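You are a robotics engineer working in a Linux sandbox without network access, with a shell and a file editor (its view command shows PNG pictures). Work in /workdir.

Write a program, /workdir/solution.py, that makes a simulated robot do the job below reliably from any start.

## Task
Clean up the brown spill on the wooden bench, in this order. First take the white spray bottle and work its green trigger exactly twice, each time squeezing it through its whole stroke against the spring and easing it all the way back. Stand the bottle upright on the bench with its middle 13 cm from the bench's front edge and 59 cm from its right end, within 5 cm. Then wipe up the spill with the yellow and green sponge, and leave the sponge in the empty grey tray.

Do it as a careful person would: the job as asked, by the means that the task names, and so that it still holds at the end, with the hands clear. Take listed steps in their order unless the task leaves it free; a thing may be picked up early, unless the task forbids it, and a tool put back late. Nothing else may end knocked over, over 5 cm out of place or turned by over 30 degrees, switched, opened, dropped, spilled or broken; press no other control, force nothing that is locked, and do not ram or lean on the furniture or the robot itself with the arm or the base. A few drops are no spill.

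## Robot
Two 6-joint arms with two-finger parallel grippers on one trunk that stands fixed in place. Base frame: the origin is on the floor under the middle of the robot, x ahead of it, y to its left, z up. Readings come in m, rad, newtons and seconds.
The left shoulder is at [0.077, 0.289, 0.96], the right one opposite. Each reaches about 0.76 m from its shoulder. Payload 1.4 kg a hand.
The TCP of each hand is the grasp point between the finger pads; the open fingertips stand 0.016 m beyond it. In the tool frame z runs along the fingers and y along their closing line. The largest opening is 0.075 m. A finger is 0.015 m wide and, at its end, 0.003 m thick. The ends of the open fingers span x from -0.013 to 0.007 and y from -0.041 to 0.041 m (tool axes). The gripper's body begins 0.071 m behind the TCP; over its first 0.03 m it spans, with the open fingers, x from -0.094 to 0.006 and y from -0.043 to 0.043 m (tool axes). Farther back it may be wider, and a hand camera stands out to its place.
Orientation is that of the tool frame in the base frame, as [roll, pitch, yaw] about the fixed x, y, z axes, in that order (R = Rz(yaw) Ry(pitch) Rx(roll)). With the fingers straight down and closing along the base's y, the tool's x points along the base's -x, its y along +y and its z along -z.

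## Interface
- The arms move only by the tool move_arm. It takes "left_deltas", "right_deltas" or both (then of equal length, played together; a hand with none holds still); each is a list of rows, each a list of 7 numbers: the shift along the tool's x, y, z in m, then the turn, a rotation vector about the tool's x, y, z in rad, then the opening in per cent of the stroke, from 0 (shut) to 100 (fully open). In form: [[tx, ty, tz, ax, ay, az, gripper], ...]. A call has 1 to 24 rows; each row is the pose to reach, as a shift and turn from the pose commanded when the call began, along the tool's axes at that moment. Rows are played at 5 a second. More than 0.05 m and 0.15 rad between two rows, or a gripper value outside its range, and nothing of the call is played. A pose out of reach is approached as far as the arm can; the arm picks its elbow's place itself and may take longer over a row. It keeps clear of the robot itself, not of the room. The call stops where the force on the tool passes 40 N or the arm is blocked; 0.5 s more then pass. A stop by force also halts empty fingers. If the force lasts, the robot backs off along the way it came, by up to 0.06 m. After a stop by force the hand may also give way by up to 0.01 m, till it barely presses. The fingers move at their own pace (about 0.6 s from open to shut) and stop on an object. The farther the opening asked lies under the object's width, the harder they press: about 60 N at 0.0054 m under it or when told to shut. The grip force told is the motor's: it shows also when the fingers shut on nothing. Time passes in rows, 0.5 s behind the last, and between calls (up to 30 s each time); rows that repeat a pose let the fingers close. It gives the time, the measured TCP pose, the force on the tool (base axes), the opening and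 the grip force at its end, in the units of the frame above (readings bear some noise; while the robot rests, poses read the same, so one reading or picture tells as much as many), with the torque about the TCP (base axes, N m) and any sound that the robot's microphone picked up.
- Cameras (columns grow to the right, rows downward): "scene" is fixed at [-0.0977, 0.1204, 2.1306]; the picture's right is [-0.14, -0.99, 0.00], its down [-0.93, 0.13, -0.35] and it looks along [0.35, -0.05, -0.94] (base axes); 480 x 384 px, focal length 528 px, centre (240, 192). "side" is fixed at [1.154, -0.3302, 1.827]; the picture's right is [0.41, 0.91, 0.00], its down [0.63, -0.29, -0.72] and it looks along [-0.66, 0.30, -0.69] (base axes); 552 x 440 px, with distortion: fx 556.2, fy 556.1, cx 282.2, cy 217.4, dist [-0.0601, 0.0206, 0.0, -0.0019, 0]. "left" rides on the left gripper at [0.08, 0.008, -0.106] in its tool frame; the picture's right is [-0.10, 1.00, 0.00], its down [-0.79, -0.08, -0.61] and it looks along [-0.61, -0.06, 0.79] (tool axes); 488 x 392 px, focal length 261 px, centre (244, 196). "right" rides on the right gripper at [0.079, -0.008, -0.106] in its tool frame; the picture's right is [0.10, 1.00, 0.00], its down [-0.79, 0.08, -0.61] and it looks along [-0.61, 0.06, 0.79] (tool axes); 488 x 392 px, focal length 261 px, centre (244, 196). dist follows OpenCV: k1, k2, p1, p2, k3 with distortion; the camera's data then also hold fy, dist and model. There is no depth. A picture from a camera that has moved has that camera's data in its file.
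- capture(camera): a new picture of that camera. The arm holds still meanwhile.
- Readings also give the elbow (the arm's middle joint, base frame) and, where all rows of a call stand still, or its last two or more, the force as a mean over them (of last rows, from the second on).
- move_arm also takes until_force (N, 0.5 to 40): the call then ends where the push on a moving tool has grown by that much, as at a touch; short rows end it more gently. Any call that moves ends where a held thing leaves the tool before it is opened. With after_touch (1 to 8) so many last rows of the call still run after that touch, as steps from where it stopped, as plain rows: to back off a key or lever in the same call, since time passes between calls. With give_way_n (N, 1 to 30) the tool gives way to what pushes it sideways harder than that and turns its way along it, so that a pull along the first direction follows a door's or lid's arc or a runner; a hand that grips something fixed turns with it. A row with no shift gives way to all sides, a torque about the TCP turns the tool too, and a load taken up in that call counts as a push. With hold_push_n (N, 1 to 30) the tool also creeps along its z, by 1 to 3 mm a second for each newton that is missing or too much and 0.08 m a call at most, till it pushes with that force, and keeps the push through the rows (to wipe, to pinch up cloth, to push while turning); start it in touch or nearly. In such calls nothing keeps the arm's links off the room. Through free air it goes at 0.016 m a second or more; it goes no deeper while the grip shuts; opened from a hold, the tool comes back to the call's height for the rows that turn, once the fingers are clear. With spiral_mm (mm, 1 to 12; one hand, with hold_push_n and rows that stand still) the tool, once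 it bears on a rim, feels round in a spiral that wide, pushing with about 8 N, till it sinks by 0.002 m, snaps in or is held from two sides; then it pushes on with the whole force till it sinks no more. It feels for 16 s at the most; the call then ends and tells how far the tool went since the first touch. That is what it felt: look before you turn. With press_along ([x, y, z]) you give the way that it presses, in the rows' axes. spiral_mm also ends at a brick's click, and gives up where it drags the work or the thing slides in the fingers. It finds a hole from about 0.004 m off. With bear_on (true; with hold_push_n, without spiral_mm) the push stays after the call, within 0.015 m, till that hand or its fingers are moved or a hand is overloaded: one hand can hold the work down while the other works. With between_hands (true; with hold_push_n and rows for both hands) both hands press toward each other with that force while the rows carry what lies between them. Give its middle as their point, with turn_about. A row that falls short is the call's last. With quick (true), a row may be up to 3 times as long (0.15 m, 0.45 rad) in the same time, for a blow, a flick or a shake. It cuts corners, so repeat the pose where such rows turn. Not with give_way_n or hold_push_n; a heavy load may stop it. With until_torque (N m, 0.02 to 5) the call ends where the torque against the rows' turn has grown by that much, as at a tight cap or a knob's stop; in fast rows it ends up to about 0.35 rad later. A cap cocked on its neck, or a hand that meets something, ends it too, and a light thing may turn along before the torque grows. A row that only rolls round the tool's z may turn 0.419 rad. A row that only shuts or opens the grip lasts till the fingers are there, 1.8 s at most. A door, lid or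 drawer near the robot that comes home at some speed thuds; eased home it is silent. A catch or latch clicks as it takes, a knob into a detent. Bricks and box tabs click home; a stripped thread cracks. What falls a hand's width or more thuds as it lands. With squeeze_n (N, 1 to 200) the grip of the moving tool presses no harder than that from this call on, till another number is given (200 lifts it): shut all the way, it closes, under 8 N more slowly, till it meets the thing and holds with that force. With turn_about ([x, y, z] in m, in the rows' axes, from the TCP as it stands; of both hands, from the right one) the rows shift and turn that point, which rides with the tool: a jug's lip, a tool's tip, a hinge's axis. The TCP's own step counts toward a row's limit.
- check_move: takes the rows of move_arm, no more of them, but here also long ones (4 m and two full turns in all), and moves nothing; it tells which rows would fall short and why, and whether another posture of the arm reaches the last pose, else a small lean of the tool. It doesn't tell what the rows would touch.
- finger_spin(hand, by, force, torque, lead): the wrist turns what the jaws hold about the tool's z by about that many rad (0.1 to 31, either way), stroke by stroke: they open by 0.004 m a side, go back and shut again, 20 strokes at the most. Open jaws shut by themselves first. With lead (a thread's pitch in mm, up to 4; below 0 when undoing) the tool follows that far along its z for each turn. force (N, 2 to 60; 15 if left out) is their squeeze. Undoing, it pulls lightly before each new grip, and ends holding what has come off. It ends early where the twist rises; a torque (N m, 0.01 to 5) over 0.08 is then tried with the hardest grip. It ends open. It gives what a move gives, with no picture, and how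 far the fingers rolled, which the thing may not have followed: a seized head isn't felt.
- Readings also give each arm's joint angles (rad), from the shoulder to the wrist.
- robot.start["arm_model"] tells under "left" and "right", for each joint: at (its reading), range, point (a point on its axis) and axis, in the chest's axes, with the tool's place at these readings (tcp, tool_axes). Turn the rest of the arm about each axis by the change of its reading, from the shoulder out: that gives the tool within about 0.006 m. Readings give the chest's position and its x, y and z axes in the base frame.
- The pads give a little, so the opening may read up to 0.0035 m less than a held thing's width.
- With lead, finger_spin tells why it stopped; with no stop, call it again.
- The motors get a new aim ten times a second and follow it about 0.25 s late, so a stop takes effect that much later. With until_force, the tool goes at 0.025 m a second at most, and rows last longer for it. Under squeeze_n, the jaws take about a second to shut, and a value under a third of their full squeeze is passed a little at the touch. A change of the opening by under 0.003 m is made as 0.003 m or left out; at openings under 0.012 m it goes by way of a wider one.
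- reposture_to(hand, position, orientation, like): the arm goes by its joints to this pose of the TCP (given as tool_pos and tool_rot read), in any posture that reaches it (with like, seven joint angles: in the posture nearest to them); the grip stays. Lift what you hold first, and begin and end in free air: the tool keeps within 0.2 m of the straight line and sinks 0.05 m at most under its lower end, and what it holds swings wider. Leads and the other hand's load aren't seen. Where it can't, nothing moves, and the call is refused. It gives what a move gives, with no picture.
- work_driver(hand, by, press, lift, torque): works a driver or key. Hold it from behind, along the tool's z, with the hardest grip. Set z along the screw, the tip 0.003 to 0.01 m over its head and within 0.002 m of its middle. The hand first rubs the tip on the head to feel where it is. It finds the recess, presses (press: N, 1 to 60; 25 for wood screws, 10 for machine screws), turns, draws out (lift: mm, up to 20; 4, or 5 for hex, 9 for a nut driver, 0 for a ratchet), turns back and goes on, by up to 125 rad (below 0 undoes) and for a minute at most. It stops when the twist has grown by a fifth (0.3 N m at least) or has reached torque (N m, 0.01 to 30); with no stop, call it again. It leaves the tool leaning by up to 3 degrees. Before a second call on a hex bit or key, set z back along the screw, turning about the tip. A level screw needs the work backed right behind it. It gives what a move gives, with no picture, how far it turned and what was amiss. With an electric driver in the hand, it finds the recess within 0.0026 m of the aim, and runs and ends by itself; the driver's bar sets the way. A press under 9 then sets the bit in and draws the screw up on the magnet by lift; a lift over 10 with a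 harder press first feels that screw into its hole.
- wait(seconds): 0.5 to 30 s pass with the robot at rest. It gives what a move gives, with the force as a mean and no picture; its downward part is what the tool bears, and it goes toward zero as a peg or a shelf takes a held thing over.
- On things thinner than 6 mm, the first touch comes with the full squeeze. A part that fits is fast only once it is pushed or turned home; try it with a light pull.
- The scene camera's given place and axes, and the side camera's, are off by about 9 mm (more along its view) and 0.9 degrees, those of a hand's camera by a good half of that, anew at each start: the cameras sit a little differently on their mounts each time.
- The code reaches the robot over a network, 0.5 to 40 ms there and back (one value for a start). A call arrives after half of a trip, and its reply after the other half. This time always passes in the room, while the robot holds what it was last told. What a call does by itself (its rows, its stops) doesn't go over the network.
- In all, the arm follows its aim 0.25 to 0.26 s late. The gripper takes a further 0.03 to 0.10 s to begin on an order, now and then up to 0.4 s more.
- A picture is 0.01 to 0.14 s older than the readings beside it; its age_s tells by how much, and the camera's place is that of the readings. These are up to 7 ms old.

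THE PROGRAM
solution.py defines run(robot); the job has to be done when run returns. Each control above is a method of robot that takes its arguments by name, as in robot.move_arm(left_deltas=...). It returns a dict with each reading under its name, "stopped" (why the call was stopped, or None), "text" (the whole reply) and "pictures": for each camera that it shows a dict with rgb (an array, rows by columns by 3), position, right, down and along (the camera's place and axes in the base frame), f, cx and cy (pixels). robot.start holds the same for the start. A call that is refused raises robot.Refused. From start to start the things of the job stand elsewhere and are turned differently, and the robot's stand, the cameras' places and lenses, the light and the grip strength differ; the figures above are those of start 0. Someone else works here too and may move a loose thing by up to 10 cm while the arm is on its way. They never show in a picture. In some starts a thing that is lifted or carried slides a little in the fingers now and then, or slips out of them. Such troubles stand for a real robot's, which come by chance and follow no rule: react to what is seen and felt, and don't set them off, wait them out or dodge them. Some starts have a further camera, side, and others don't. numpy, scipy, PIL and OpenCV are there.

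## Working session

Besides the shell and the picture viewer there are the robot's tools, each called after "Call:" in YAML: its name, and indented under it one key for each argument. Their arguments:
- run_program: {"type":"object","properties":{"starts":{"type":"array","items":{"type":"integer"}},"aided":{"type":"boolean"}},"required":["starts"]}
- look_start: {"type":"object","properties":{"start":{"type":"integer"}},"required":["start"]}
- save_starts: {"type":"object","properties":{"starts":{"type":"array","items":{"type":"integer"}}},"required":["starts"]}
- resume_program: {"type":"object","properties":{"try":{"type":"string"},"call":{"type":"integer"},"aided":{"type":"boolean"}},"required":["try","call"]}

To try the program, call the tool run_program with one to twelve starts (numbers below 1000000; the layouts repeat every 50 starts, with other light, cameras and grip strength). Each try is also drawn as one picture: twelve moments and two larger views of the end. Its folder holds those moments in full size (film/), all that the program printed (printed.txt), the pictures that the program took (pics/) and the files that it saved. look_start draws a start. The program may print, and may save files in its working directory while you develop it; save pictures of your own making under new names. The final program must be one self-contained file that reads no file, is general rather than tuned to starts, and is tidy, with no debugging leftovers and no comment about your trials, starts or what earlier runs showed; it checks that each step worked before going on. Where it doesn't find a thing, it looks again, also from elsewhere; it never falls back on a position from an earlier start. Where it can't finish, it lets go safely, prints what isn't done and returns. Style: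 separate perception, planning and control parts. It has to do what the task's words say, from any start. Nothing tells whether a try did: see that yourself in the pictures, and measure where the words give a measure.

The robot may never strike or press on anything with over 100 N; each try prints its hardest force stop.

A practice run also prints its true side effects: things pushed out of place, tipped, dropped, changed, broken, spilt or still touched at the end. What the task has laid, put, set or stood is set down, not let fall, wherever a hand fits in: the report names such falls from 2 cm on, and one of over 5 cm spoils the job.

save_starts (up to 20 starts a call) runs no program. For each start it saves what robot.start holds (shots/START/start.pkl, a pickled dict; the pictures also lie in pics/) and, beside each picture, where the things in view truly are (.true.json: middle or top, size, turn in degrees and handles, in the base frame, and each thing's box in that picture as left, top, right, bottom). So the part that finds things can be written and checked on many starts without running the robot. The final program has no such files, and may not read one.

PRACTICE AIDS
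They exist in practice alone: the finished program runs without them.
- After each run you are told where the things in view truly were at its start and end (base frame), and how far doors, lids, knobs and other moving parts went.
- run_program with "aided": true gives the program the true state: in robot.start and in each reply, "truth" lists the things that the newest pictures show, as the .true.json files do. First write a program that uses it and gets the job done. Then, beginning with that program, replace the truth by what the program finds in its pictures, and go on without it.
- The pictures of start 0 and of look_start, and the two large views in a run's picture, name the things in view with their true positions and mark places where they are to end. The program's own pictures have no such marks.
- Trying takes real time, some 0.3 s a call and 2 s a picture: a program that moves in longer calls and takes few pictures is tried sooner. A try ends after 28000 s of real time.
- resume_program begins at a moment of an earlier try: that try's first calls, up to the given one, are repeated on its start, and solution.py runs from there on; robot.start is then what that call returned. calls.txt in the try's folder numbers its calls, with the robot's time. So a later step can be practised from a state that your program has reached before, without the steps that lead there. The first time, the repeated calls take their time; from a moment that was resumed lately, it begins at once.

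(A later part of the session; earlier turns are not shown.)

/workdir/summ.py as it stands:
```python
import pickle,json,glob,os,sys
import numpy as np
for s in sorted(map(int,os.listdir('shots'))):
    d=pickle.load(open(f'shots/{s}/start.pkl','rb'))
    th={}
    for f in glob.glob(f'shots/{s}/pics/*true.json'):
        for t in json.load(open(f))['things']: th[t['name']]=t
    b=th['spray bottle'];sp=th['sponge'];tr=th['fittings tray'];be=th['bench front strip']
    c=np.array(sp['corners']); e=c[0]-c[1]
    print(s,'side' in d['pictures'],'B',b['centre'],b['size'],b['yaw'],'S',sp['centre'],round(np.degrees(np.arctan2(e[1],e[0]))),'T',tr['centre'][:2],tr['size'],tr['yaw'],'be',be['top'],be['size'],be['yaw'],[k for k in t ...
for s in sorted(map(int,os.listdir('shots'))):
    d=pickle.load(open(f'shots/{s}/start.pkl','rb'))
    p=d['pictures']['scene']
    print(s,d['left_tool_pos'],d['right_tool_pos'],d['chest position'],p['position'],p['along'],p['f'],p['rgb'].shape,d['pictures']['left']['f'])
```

View /workdir/v/m1.png

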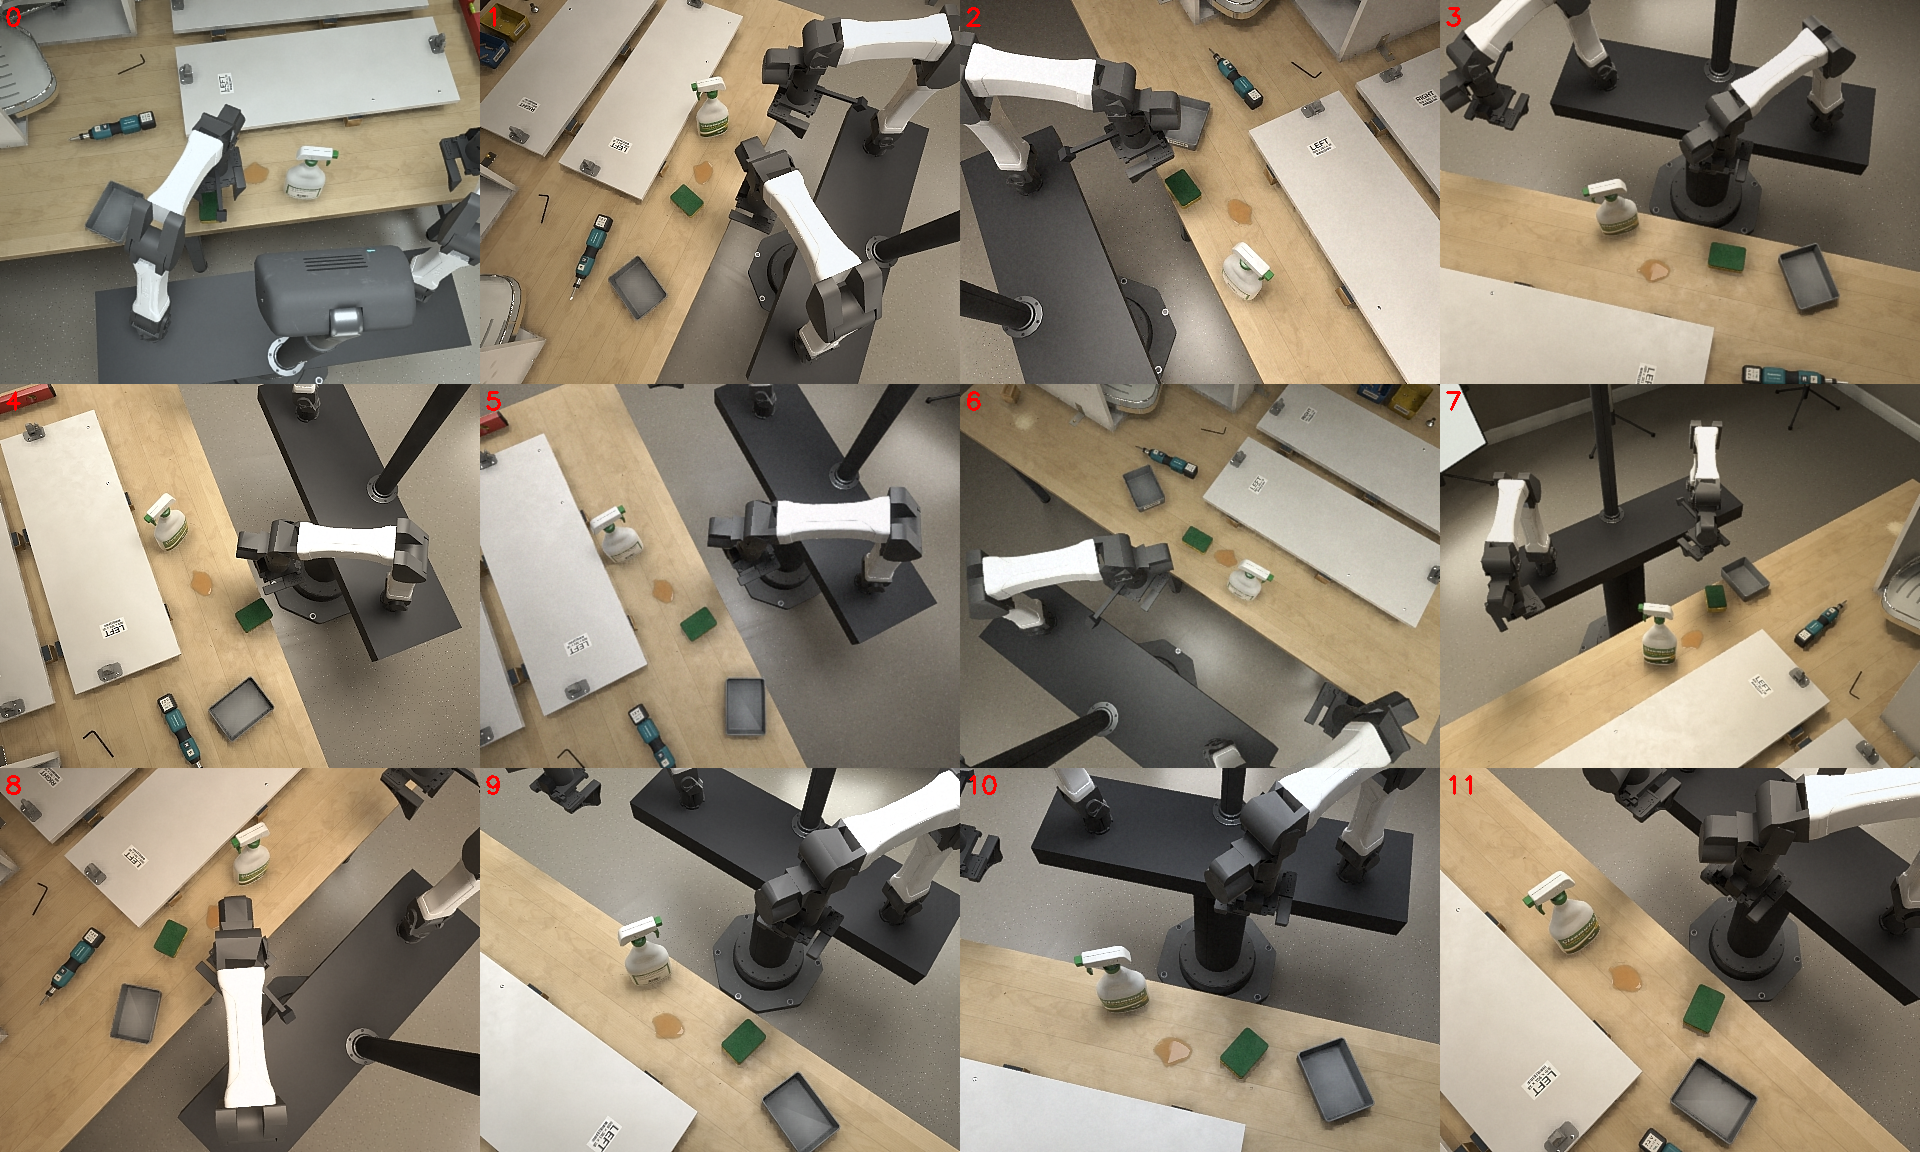

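View /workdir/v/m2.png

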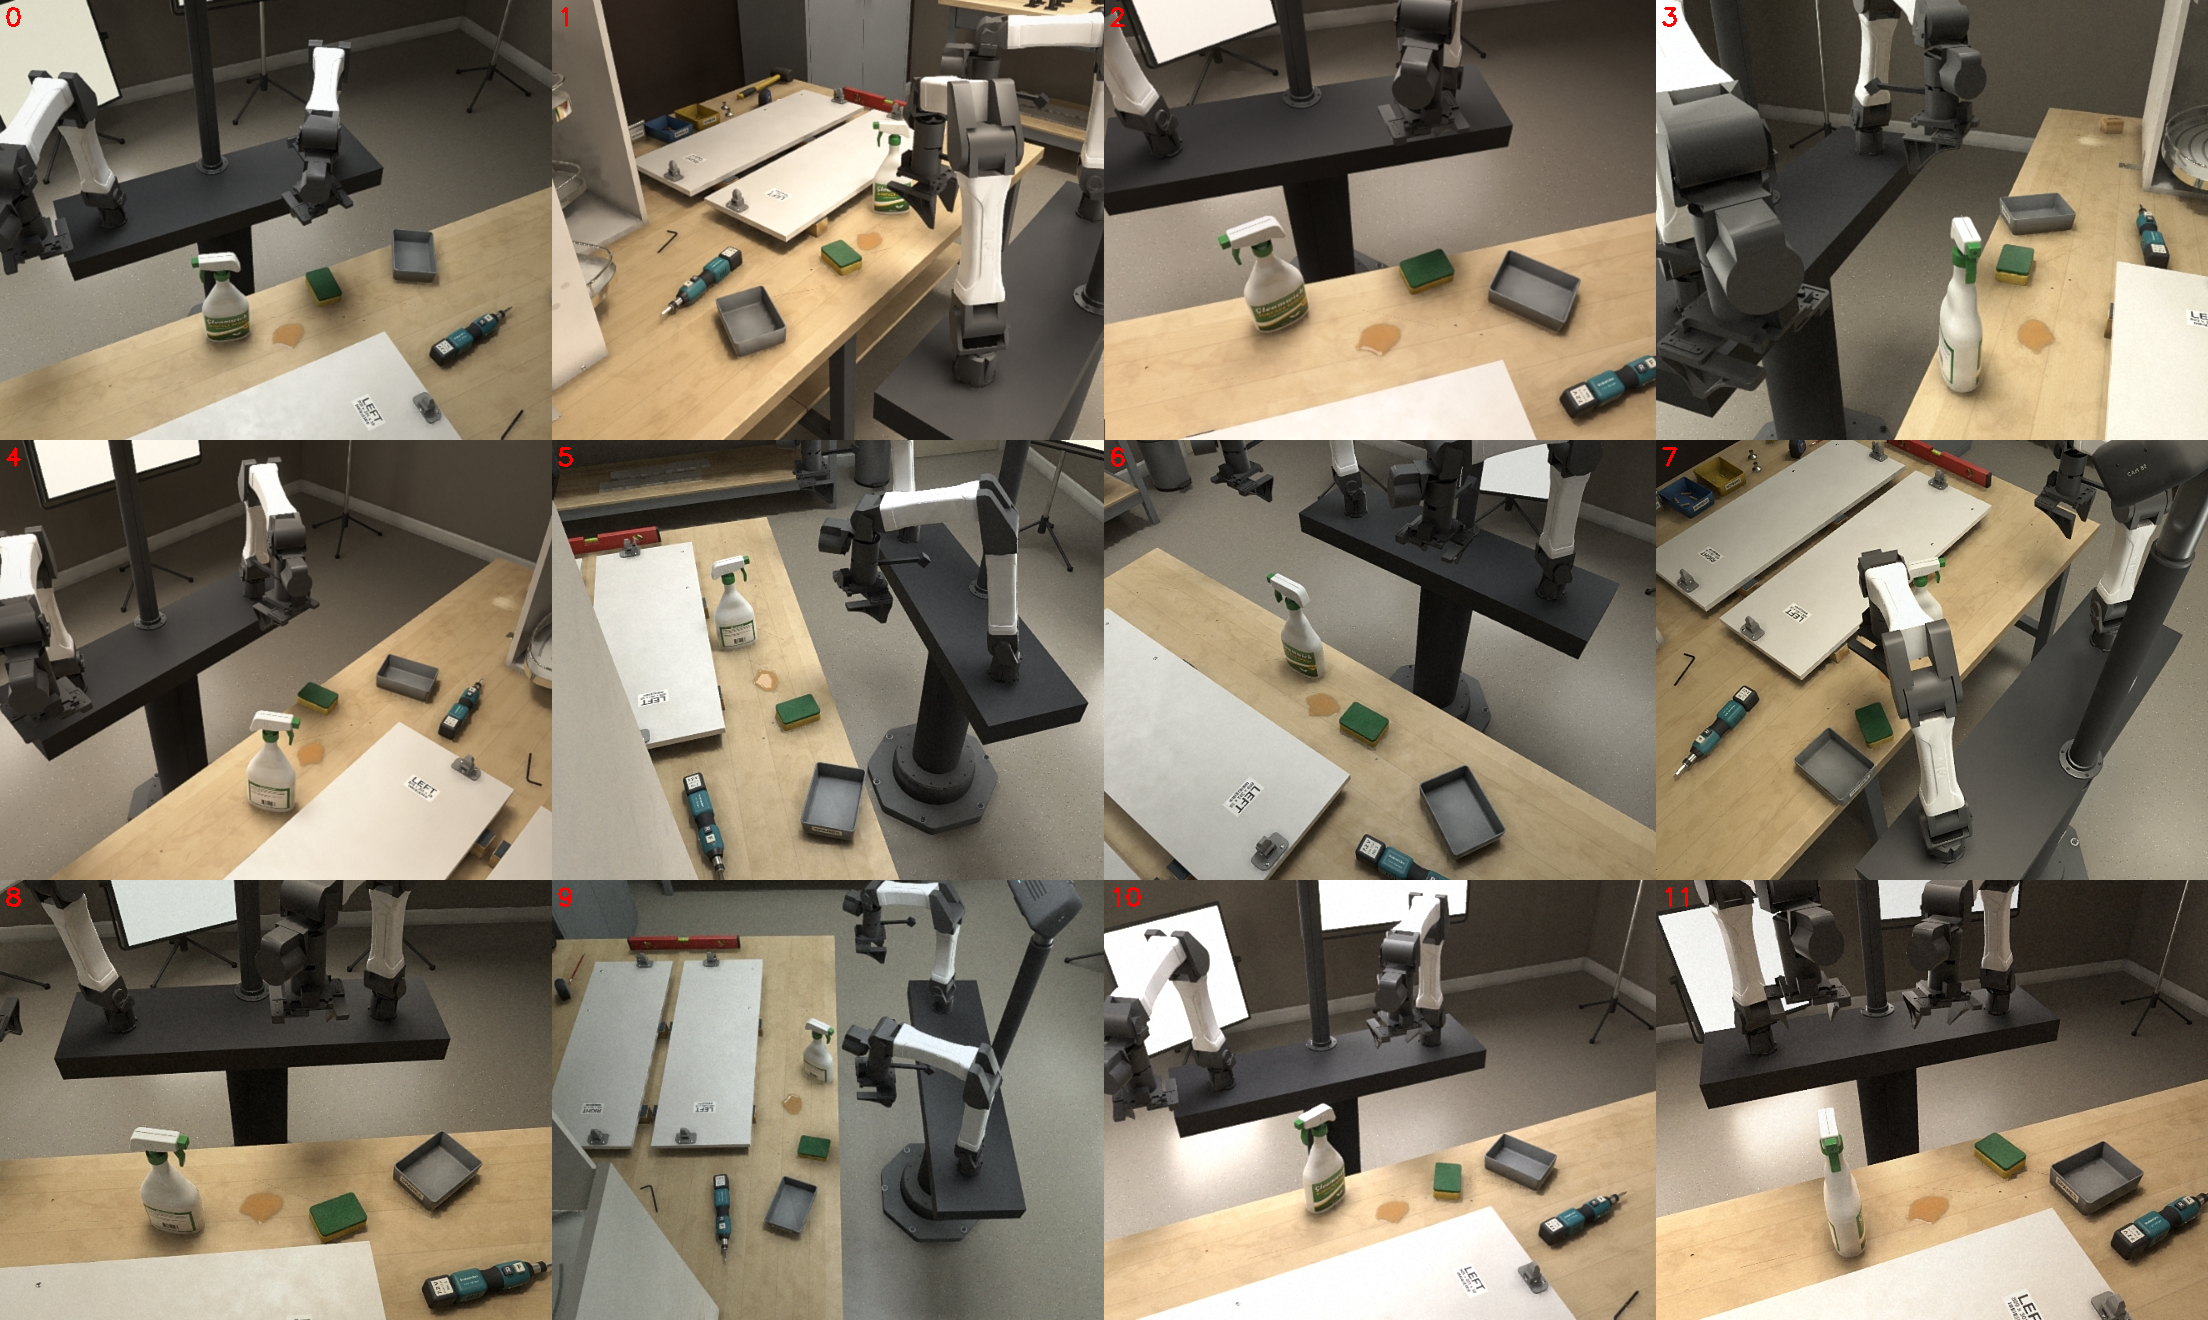

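```bash
cd /workdir; cat > zoom.py <<'E'
import pickle,sys,cv2,numpy as np,json,glob,os
ims=[]
L=[]
for s in sorted(map(int,os.listdir('shots'))):
  d=pickle.load(open(f'shots/{s}/start.pkl','rb'))
  for cam in d['pictures']:
    for t in json.load(open(f'shots/{s}/pics/000_{cam}.true.json'))['things']:
        if t['name']=='spray bottle' and 'box' in t:
            b=t['box']; H,W=d['pictures'][cam]['rgb'].shape[:2]
            if b[0]>0 and b[1]>0 and b[2]<W and b[3]<H:
                L.append((b[3]-b[1],s,cam,b))
L.sort(reverse=True)
for h,s,cam,b in L[:12]:
    d=pickle.load(open(f'shots/{s}/start.pkl','rb'))
    im=d['pictures'][cam]['rgb'][:,:,::-1]
    cx,cy=(b[0]+b[2])//2,(b[1]+b[3])//2; r=int(max(b[2]-b[0],b[3]-b[1])*0.55)
    im=cv2.copyMakeBorder(im,200,200,200,200,0)[cy+200-r:cy+200+r,cx+200-r:cx+200+r]
    im=cv2.resize(im,(480,480),interpolation=cv2.INTER_CUBIC); cv2.putText(im,f'{s} {cam}',(5,25),0,0.8,(0,0,255),2); ims.append(im)
cv2.imwrite('v/z.png',np.vstack([np.hstack(ims[i:i+4]) for i in range(0,len(ims),4)]))
E
python3 zoom.py; python3 summ.py | sed -n '41,60p'
```

```text
40 True B [0.508, -0.155, 0.855] [0.111, 0.058, 0.27] 69.0 S [0.417, 0.137, 0.736] -83 T [0.493, 0.325] [0.11, 0.15, 0.045] 173.0 be [0.5, 0.05, 0.72] [1.2, 0.23] -90.0 []
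41 True B [0.412, -0.086, 0.855] [0.111, 0.058, 0.27] 151.0 S [0.398, 0.223, 0.736] -55 T [0.46, 0.384] [0.11, 0.15, 0.045] -166.0 be [0.45, 0.1, 0.72] [1.2, 0.23] -90.0 ['screwdriver battery']
42 True B [0.536, -0.164, 0.855] [0.111, 0.058, 0.27] 25.0 S [0.587, 0.143, 0.736] -86 T [0.505, 0.429] [0.11, 0.15, 0.045] -180.0 be [0.5, 0.05, 0.72] [1.2, 0.23] -90.0 []
43 True B [0.568, -0.098, 0.855] [0.111, 0.058, 0.27] -123.0 S [0.452, 0.184, 0.736] -79 T [0.516, 0.435] [0.11, 0.15, 0.045] -76.0 be [0.5, 0.1, 0.72] [1.2, 0.23] -90.0 []
44 True B [0.413, -0.194, 0.855] [0.111, 0.058, 0.27] -122.0 S [0.482, 0.097, 0.736] -17 T [0.498, 0.317] [0.11, 0.15, 0.045] -25.0 be [0.5, 0.0, 0.72] [1.2, 0.23] -90.0 []
45 True B [0.48, -0.122, 0.855] [0.111, 0.058, 0.27] 49.0 S [0.495, 0.112, 0.736] -4 T [0.523, 0.278] [0.11, 0.15, 0.045] -113.0 be [0.55, 0.05, 0.72] [1.2, 0.23] -90.0 []
46 True B [0.4, -0.111, 0.855] [0.111, 0.058, 0.27] -21.0 S [0.44, 0.131, 0.736] -50 T [0.447, 0.396] [0.11, 0.15, 0.045] 151.0 be [0.45, 0.05, 0.72] [1.2, 0.23] -90.0 []
47 True B [0.447, -0.134, 0.855] [0.111, 0.058, 0.27] 53.0 S [0.375, 0.159, 0.736] -78 T [0.483, 0.308] [0.11, 0.15, 0.045] -106.0 be [0.45, 0.05, 0.72] [1.2, 0.23] -90.0 []
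48 True B [0.563, -0.131, 0.855] [0.111, 0.058, 0.27] 157.0 S [0.557, 0.187, 0.736] -82 T [0.512, 0.34] [0.11, 0.15, 0.045] 72.0 be [0.5, 0.1, 0.72] [1.2, 0.23] -90.0 []
49 True B [0.51, -0.108, 0.855] [0.111, 0.058, 0.27] -110.0 S [0.489, 0.221, 0.736] -84 T [0.526, 0.459] [0.11, 0.15, 0.045] -141.0 be [0.5, 0.1, 0.72] [1.2, 0.23] -90.0 []
50 True B [0.403, -0.133, 0.855] [0.111, 0.058, 0.27] 75.0 S [0.386, 0.132, 0.736] -5 T [0.397, 0.394] [0.11, 0.15, 0.045] -121.0 be [0.45, 0.05, 0.72] [1.2, 0.23] -90.0 []
51 True B [0.563, -0.214, 0.855] [0.111, 0.058, 0.27] -139.0 S [0.521, 0.062, 0.736] -18 T [0.528, 0.36] [0.11, 0.15, 0.045] 64.0 be [0.5, 0.0, 0.72] [1.2, 0.23] -90.0 []
52 True B [0.431, -0.124, 0.855] [0.111, 0.058, 0.27] 106.0 S [0.409, 0.168, 0.736] -82 T [0.505, 0.352] [0.11, 0.15, 0.045] -43.0 be [0.5, 0.1, 0.72] [1.2, 0.23] -90.0 []
53 True B [0.419, -0.178, 0.855] [0.111, 0.058, 0.27] 118.0 S [0.449, 0.125, 0.736] -87 T [0.457, 0.337] [0.11, 0.15, 0.045] -60.0 be [0.5, 0.0, 0.72] [1.2, 0.23] -90.0 []
54 True B [0.554, -0.12, 0.855] [0.111, 0.058, 0.27] -150.0 S [0.412, 0.192, 0.736] -79 T [0.538, 0.422] [0.11, 0.15, 0.045] -73.0 be [0.5, 0.1, 0.72] [1.2, 0.23] -90.0 []
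55 True B [0.616, -0.12, 0.855] [0.111, 0.058, 0.27] 5.0 S [0.517, 0.186, 0.736] -81 T [0.498, 0.448] [0.11, 0.15, 0.045] 153.0 be [0.55, 0.1, 0.72] [1.2, 0.23] -90.0 []
56 True B [0.507, -0.115, 0.855] [0.111, 0.058, 0.27] 93.0 S [0.563, 0.111, 0.736] -87 T [0.615, 0.383] [0.11, 0.15, 0.045] -31.0 be [0.55, 0.05, 0.72] [1.2, 0.23] -90.0 []
57 True B [0.468, -0.132, 0.855] [0.111, 0.058, 0.27] 52.0 S [0.386, 0.15, 0.736] -29 T [0.379, 0.283] [0.11, 0.15, 0.045] -92.0 be [0.45, 0.05, 0.72] [1.2, 0.23] -90.0 []
58 True B [0.493, -0.165, 0.855] [0.111, 0.058, 0.27] -106.0 S [0.515, 0.137, 0.736] -73 T [0.43, 0.35] [0.11, 0.15, 0.045] 33.0 be [0.45, 0.05, 0.72] [1.2, 0.23] -90.0 []
59 True B [0.483, -0.122, 0.855] [0.111, 0.058, 0.27] -34.0 S [0.498, 0.17, 0.736] -11 T [0.562, 0.363] [0.11, 0.15, 0.045] 160.0 be [0.55, 0.05, 0.72] [1.2, 0.23] -90.0 []
```

View /workdir/v/z.png

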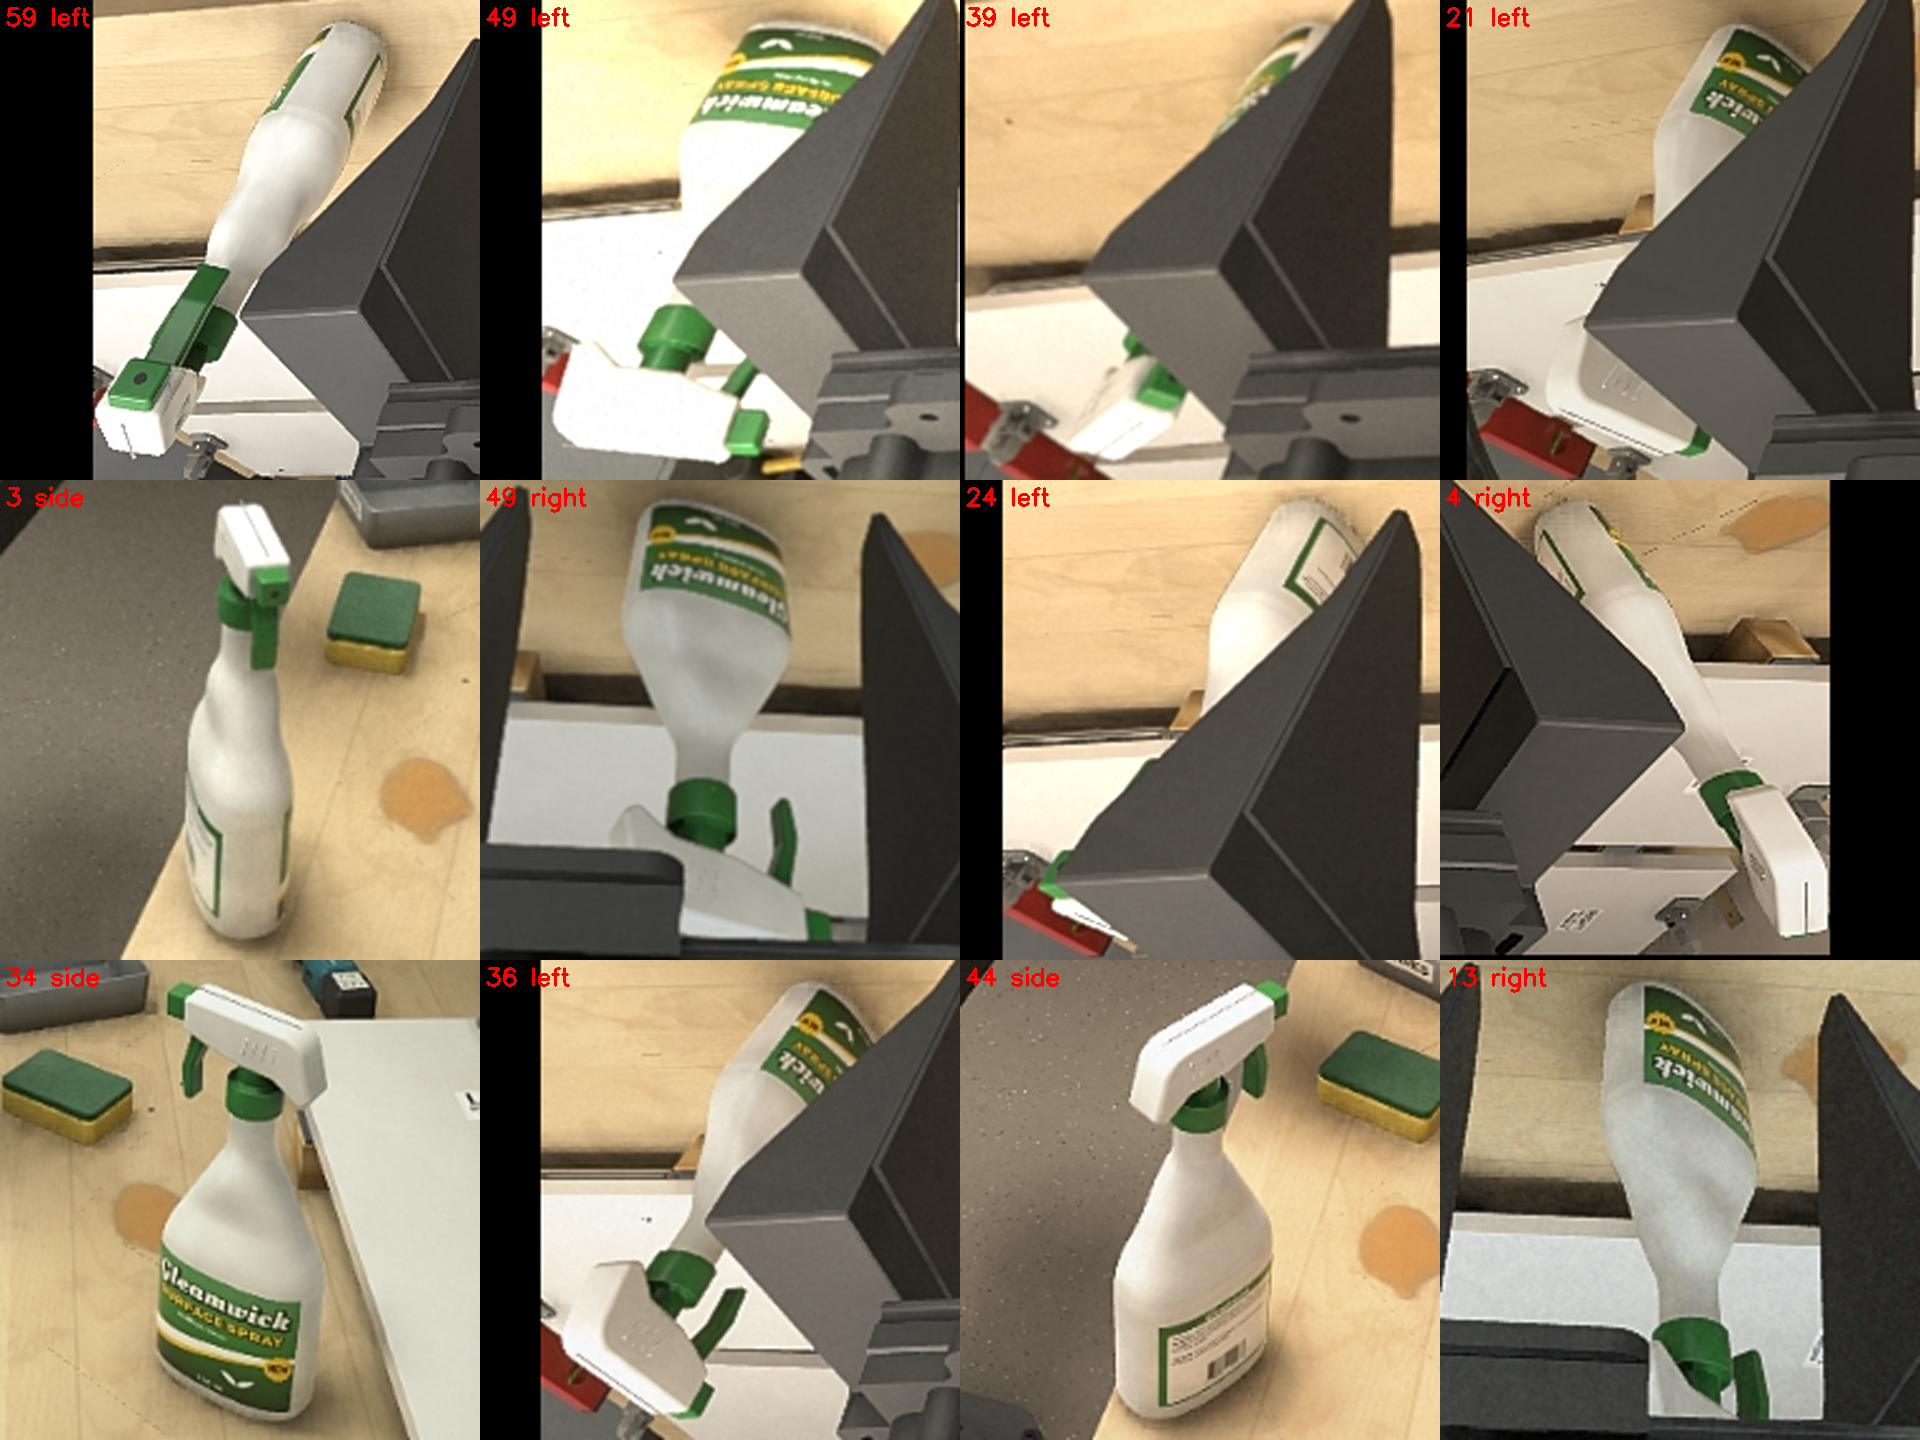

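```bash
cd /workdir; cat > kin.py <<'E'
import numpy as np
from scipy.spatial.transform import Rotation as Rot
def rotv(v):
    v=np.asarray(v,float); a=np.sqrt(v@v)
    if a<1e-12: return np.eye(3)
    k=v/a; K=np.array([[0,-k[2],k[1]],[k[2],0,-k[0]],[-k[1],k[0],0]])
    return np.eye(3)+np.sin(a)*K+(1-np.cos(a))*K@K
def logr(R): return Rot.from_matrix(R).as_rotvec()
def toolR(heading,tilt):
    z=np.array([np.cos(heading)*np.cos(tilt),np.sin(heading)*np.cos(tilt),-np.sin(tilt)])
    y=np.array([-np.sin(heading),np.cos(heading),0]); return np.column_stack([np.cross(y,z),y,z])
class Kin:
    def __init__(s,m,chest):
        s.idx=[i for i,a in enumerate(m['axis']) if np.linalg.norm(a)>0.5]
        s.at=np.array(m['at'])[s.idx]; s.rng=np.array(m['range'])[s.idx]
        s.pt=np.array(m['point'])[s.idx]+chest; ax=np.array(m['axis'])[s.idx]; s.ax=ax/np.linalg.norm(ax,axis=1)[:,None]
        s.tcp=np.array(m['tcp'])+chest; s.R=Rot.from_matrix(np.array(m['tool_axes']).T).as_matrix()
    def fk(s,q,full=False):
        R=np.eye(3);t=np.zeros(3);P=[];A=[]
        for i in range(6):
            P.append(R@s.pt[i]+t);A.append(R@s.ax[i])
            Q=rotv(s.ax[i]*(q[i]-s.at[i])); t=t+R@(s.pt[i]-Q@s.pt[i]); R=R@Q
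        p=R@s.tcp+t; Rt=R@s.R
        return (p,Rt,np.array(P),np.array(A)) if full else (p,Rt)
    def ik(s,p,R,q0=None,it=40):
        q=(s.at if q0 is None else q0).copy()
        for _ in range(it):
            p1,R1,P,A=s.fk(q,True); e=np.r_[p-p1,0.2*logr(R@R1.T)]
            if np.linalg.norm(e)<2e-4: return q
            J=np.vstack([np.cross(A,p1-P).T,0.2*A.T])
            d=J.T@np.linalg.solve(J@J.T+1e-4*np.eye(6),e); d*=min(1,0.5/np.abs(d).max())
            q=np.clip(q+d,s.rng[:,0],s.rng[:,1])
        return None
    def margin(s,q): return -1 if q is None else np.minimum(q-s.rng[:,0],s.rng[:,1]-q).min()
E
cat > reach.py <<'E'
import pickle; from kin import *
d=pickle.load(open('shots/0/start.pkl','rb'))
for hand in('right','left'):
  k=Kin(d['arm_model'][hand],np.array(d['chest position']))
  for xy in [(0.40,-0.13),(0.45,-0.25),(0.5,-0.12),(0.55,-0.2),(0.617,-0.057),(0.563,-0.214)]:
    for tilt in (0,20,35,50,65,80):
        out=''
        for h in range(-180,180,10):
            q0=k.at.copy(); q0[3]=0.5; q0[5]=0
            q=k.ik(np.array([*xy,0.975]),toolR(np.radians(h),np.radians(tilt)),q0)
            m=k.margin(q); out+='.' if m<0 else ('#' if m>0.12 else '+')
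            if h in(-100,-10,80): out+='|'
        print(hand,xy,tilt,'\t',out)
E
time python3 reach.py
```

```text
right (0.4, -0.13) 0 	 .........|......+##|#########|.........
right (0.4, -0.13) 20 	 .........|....+####|#########|##.......
right (0.4, -0.13) 35 	 .........|....#####|#########|##+......
right (0.4, -0.13) 50 	 .........|...+#####|#########|##+......
right (0.4, -0.13) 65 	 .........|..+######|#########|###+.....
right (0.4, -0.13) 80 	 .........|+++######|#########|####++...
right (0.45, -0.25) 0 	 .........|....+####|#######+.|.........
right (0.45, -0.25) 20 	 .........|...######|#########|.........
right (0.45, -0.25) 35 	 .........|..#######|#########|+........
right (0.45, -0.25) 50 	 .........|.+#######|#########|+........
right (0.45, -0.25) 65 	 .........|.+#######|#########|#+.......
right (0.45, -0.25) 80 	 .......++|++#######|#########|#+++.....
right (0.5, -0.12) 0 	 .........|.....+###|#########|.........
right (0.5, -0.12) 20 	 .........|....#####|#########|#........
right (0.5, -0.12) 35 	 .........|....#####|#########|#........
right (0.5, -0.12) 50 	 .........|....#####|#########|#........
right (0.5, -0.12) 65 	 .........|.....+###|#########|+........
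right (0.5, -0.12) 80 	 .........|.........|.........|.........
right (0.55, -0.2) 0 	 .........|....#####|########+|.........
right (0.55, -0.2) 20 	 .........|...######|#########|.........
right (0.55, -0.2) 35 	 .........|...######|#########|.........
right (0.55, -0.2) 50 	 .........|....#####|########+|.........
right (0.55, -0.2) 65 	 .........|.....+###|#######..|.........
right (0.55, -0.2) 80 	 .........|.........|.........|.........
right (0.617, -0.057) 0 	 .........|.....####|#########|+........
right (0.617, -0.057) 20 	 .........|......###|#########|.........
right (0.617, -0.057) 35 	 .........|.......##|########.|.........
right (0.617, -0.057) 50 	 .........|.........|.........|.........
right (0.617, -0.057) 65 	 .........|.........|.........|.........
right (0.617, -0.057) 80 	 .........|.........|.........|.........
right (0.563, -0.214) 0 	 .........|....#####|########.|.........
right (0.563, -0.214) 20 	 .........|...######|#########|.........
right (0.563, -0.214) 35 	 .........|...######|#########|.........
right (0.563, -0.214) 50 	 .........|....#####|########.|.........
right (0.563, -0.214) 65 	 .........|......###|######...|.........
right (0.563, -0.214) 80 	 .........|.........|.........|.........
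left (0.4, -0.13) 0 	 ......+##|#########|##.......|.........
left (0.4, -0.13) 20 	 ......###|#########|##.......|.........
left (0.4, -0.13) 35 	 .......##|#########|##.......|.........
left (0.4, -0.13) 50 	 ........#|#########|#........|.........
left (0.4, -0.13) 65 	 .........|.........|.........|.........
left (0.4, -0.13) 80 	 .........|.........|.........|.........
left (0.45, -0.25) 0 	 .......##|#########|#........|.........
left (0.45, -0.25) 20 	 .........|########.|.........|.........
left (0.45, -0.25) 35 	 .........|.........|.........|.........
left (0.45, -0.25) 50 	 .........|.........|.........|.........
left (0.45, -0.25) 65 	 .........|.........|.........|.........
left (0.45, -0.25) 80 	 .........|.........|.........|.........
left (0.5, -0.12) 0 	 .......+#|#########|###......|.........
left (0.5, -0.12) 20 	 ........#|#########|##.......|.........
left (0.5, -0.12) 35 	 .........|#########|#........|.........
left (0.5, -0.12) 50 	 .........|.........|.........|.........
left (0.5, -0.12) 65 	 .........|.........|.........|.........
left (0.5, -0.12) 80 	 .........|.........|.........|.........
left (0.55, -0.2) 0 	 .........|#########|#........|.........
left (0.55, -0.2) 20 	 .........|..######.|.........|.........
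left (0.55, -0.2) 35 	 .........|.........|.........|.........
left (0.55, -0.2) 50 	 .........|.........|.........|.........
left (0.55, -0.2) 65 	 .........|.........|.........|.........
left (0.55, -0.2) 80 	 .........|.........|.........|.........
left (0.617, -0.057) 0 	 .........|#########|####.....|.........
left (0.617, -0.057) 20 	 .........|..#######|##.......|.........
left (0.617, -0.057) 35 	 .........|....####.|.........|.........
left (0.617, -0.057) 50 	 .........|.........|.........|.........
left (0.617, -0.057) 65 	 .........|.........|.........|.........
left (0.617, -0.057) 80 	 .........|.........|.........|.........
left (0.563, -0.214) 0 	 .........|.########|.........|.........
left (0.563, -0.214) 20 	 .........|...####..|.........|.........
left (0.563, -0.214) 35 	 .........|.........|.........|.........
left (0.563, -0.214) 50 	 .........|.........|.........|.........
left (0.563, -0.214) 65 	 .........|.........|.........|.........
left (0.563, -0.214) 80 	 .........|.........|.........|.........
real	0m15.193s
user	0m15.260s
sys	0m0.024s
```

```bash
cd /workdir; cat > dev.py <<'E'
import pickle
class Dev:
    def __init__(s,robot):
        s.r=robot; s.last=robot.start; s.log=[]
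        s.kin={h:Kin(robot.start['arm_model'][h],np.array(robot.start['chest position'])) for h in('left','right')} if 'arm_model' in robot.start else None
        s.grip={'left':100,'right':100}
    def pose(s,h): return np.array(s.last[h+'_tool_pos']),Rot.from_euler('xyz',s.last[h+'_tool_rot']).as_matrix()
    def note(s,tag,rep):
        if 'left_tool_pos' in rep: s.last=rep
        s.log.append((tag,rep)); return rep
    def move(s,h,p,R,grip=None,step=0.04,**kw):
        p0,R0=s.pose(h); d=R0.T@(np.array(p)-p0); w=logr(R0.T@R)
        if grip is not None: s.grip[h]=grip
        n=int(max(1,np.ceil(np.linalg.norm(d)/step),np.ceil(np.linalg.norm(w)/0.12)))
        rows=[[*map(float,d*(i+1)/n),*map(float,w*(i+1)/n),s.grip[h]] for i in range(n)]
        rep=s.note('move',s.r.move_arm(**{h+'_deltas':rows[:24]},**kw))
        p1,R1=s.pose(h)
        print(h,'err mm',np.round((p1-p)*1e3,1),'deg',np.round(np.degrees(logr(R1@R.T)),1),'F',rep[h+'_force'],'w',rep[h+'_gripper_width'],rep[h+'_finger_force'],rep['stopped'],list(rep.get('pictures',{})))
        return rep
    def cap(s,c): return s.note('cap_'+c,s.r.capture(camera=c))
    def save(s): pickle.dump([(t,dict(r)) for t,r in s.log],open('log.pkl','wb'))
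def truth(rep,name):
    return [t for t in (rep['truth']['things'] if isinstance(rep['truth'],dict) else rep['truth']) if t['name']==name][0]
E
cat > e1.py <<'E'
def run(robot):
    d=Dev(robot); print(robot.start['truth'])
    b=np.array(truth(robot.start,'spray bottle')['centre']); b[2]=0.97
    r=np.radians
    rep=d.move('left',[0.27,0.40,1.02],toolR(0,r(80))); print(rep['text'])
    rep=d.cap('scene'); print(rep.keys(), rep['text']); 
    d.cap('side')
    for h,t,dist in [(60,45,0.16),(60,45,0.10),(30,35,0.12),(0,35,0.12),(-20,20,0.10),(-15,0,0.08)]:
        R=toolR(r(h),r(t)); 
        d.move('right',b-dist*R[:,2],R); d.move('right',b-dist*R[:,2],R); d.cap('right')
    d.cap('side')
    d.save()
E
cat kin.py dev.py e1.py > solution.py
```

```text
(no output)
```

Call:
run_program:
  starts: [6]
  aided: true

```text
start 6: the program ran to its end; ended at 16 s after 22 calls; force stops 0; side effects: sponge was laid on the spill, not wiped over it; picture: runs/004_start6/film.png
truly, at the start (base frame, m): spray bottle trigger middle [0.509, -0.151, 0.945], turned to -0.0 degrees (shut 0.0, open 20.0); spray bottle middle [0.507, -0.115, 0.855], turned 93.0 degrees; bench front strip top [0.55, 0.05, 0.72], turned -90.0 degrees; sponge middle [0.563, 0.111, 0.736]; fittings tray middle [0.615, 0.383, 0.742], turned -31.0 degrees
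truly, at the end (base frame, m): spray bottle trigger middle [0.509, -0.151, 0.945], turned to -0.0 degrees (shut 0.0, open 20.0); spray bottle middle [0.507, -0.115, 0.855], turned 93.0 degrees; bench front strip top [0.55, 0.05, 0.72], turned -90.0 degrees; sponge middle [0.563, 0.111, 0.736]; fittings tray middle [0.615, 0.383, 0.742], turned -31.0 degrees
truly, parts that move: spray bottle trigger turns from 0 (shut) to 20 (open) degrees: -0 at the start, -0 to -0 on the way, -0 at the end
27], 'yaw': 93.0, 'tilt': 0, 'foot_top_z': [0.72, 0.99]}, {'name': 'bench front strip', 'top': [0.55, 0.05, 0.72], 'size': [1.2, 0.23], 'yaw': -90.0}, {'name': 'sponge', 'centre': [0.563, 0.111, 0.736], 'corners': [[0.595, 0.068, 0.723], [0.59, 0.157, 0.723], [0.531, 0.154, 0.723], [0.535, 0.065, 0.737]], 'top_z': 0.752}, {'name': 'fittings tray', 'centre': [0.615, 0.383, 0.742], 'size': [0.11, 0.15, 0.045], 'yaw': -31.0, 'tilt': 0, 'foot_top_z': [0.72, 0.765]}]
left err mm [-3.1  0.9 -0.5] deg [0.2 0.4 0.2] F [-4.3, -2.1, -4.3] w 0.0749 0.0 None []
t: 2.1
left_tool_pos: [0.2669, 0.4009, 1.0195]
left_tool_rot: [3.138, 0.168, -3.138]
left_force: [-4.3, -2.1, -4.3]
left_wrist_torque: [0.04, -0.05, 0.06]
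left_gripper_width: 0.0749
left_finger_force: 0.0
left_joint angles: [-0.422, -0.136, 0.0, 1.777, 1.346, 1.506, -0.414]
left_elbow: [0.046, 0.2941, 1.222]
right_tool_pos: [0.2643, -0.4629, 0.964]
right_tool_rot: [-3.129, -0.002, 3.138]
right_force: [0.3, 0.1, 1.2]
right_wrist_torque: [0.01, 0.0, 0.04]
right_gripper_width: 0.0749
right_finger_force: 0.1
right_joint angles: [-0.576, 0.093, 0.0, 1.792, 1.251, 1.583, -0.572]
right_elbow: [0.097, -0.3241, 1.2231]
left joints allow a turn about the tool's z of: [1.745, -2.618]
chest position: [-0.0001, 0.0, 0.9601]
chest axes: [[1.0, 0.0, 0.0], [0.0, 1.0, 0.0], [0.0, 0.0, 1.0]]
dict_keys(['stopped', 'text', 'taken', 'truth', 'pictures']) taken
right err mm [-3.6 -3.   0.3] deg [-0.2  0.3 -0.5] F [-7.2, 0.6, -5.8] w 0.0749 0.1 None []
right err mm [ 0.5  0.7 -0.5] deg [-0.1  0.2  0.1] F [-2.7, 0.4, -2.9] w 0.0749 0.0 None []
right err mm [3.9 2.4 7.4] deg [ 0.8 -1.2  0.6] F [3.4, -1.1, 3.8] w 0.0749 0.1 None []
right err mm [ 1.3  0.6 -0.2] deg [-0.1 -0.2  0.1] F [2.9, 0.1, 1.9] w 0.0749 0.0 None []
right err mm [-0.6 -1.2 -6.3] deg [-0.3  1.3 -0.2] F [0.7, -1.4, 1.2] w 0.0749 0.0 None []
right err mm [-0.7  0.4 -1. ] deg [-0.   0.2 -0. ] F [0.6, -2.1, 0.4] w 0.0749 0.1 None []
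right err mm [-1.7 -0.5  1.6] deg [-0.1 -0.7  0.3] F [-4.3, -5.4, -4.1] w 0.0749 0.0 None []
right err mm [-0.   0.5 -0.1] deg [-0.2 -0.2 -0.2] F [-2.4, -2.1, -0.7] w 0.0749 0.0 None []
right err mm [-2.1 -1.1 -2.4] deg [-0.2  0.9  0.3] F [-1.6, -3.8, -1.0] w 0.0749 0.1 None []
right err mm [0.5 1.  1.6] deg [ 0.5  0.2 -0.1] F [-2.5, -5.9, -2.7] w 0.0749 0.0 None []
right err mm [4.1 2.3 5.5] deg [ 0.6 -1.  -0.3] F [-0.4, -0.3, 3.6] w 0.0749 0.0 None []
right err mm [ 0.1 -0.1 -1.8] deg [-0.6  0.1 -0.2] F [0.0, 0.3, 2.0] w 0.0749 0.0 None []
```

```bash
cd /workdir; ls runs/004_start6 runs/004_start6/*/; cat runs/004_start6/calls.txt | head -5; cat > mp.py <<'E'
import sys,cv2,numpy as np,os
out=sys.argv[1]; n=int(sys.argv[2]); sc=float(sys.argv[3]); ims=[]
for f in sys.argv[4:]:
    im=cv2.imread(f); im=cv2.resize(im,(int(488*sc),int(392*sc)),interpolation=cv2.INTER_CUBIC); cv2.putText(im,os.path.basename(f)[:-4],(5,20),0,0.6,(0,0,255),2); ims.append(im)
while len(ims)%n: ims.append(ims[0]*0)
cv2.imwrite(out,np.vstack([np.hstack(ims[i:i+n]) for i in range(0,len(ims),n)]))
E
python3 mp.py v/a.png 3 1.1 $(ls runs/004_start6/pics/*.png | grep -v 000_)
```

```text
runs/004_start6:
calls.txt
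film
film.png
log.pkl
pics
printed.txt
solution.py

runs/004_start6/film/:
00_0s.png
01_0s.png
02_2s.png
03_2s.png
04_2s.png
05_7s.png
06_7s.png
07_13s.png
08_13s.png
09_13s.png
10_16s.png
11_16s.png

runs/004_start6/pics/:
000_left.json
000_left.png
000_right.json
000_right.png
000_scene.json
000_scene.png
000_side.json
000_side.png
002_scene.json
002_scene.png
003_side.json
003_side.png
006_right.json
006_right.png
010_right.json
010_right.png
013_right.json
013_right.png
016_right.json
016_right.png
020_right.json
020_right.png
023_right.json
023_right.png
024_side.json
024_side.png
1 2.1 s move_arm
2 2.1 s capture
3 2.2 s capture
4 4.9 s move_arm
5 5.6 s move_arm
```

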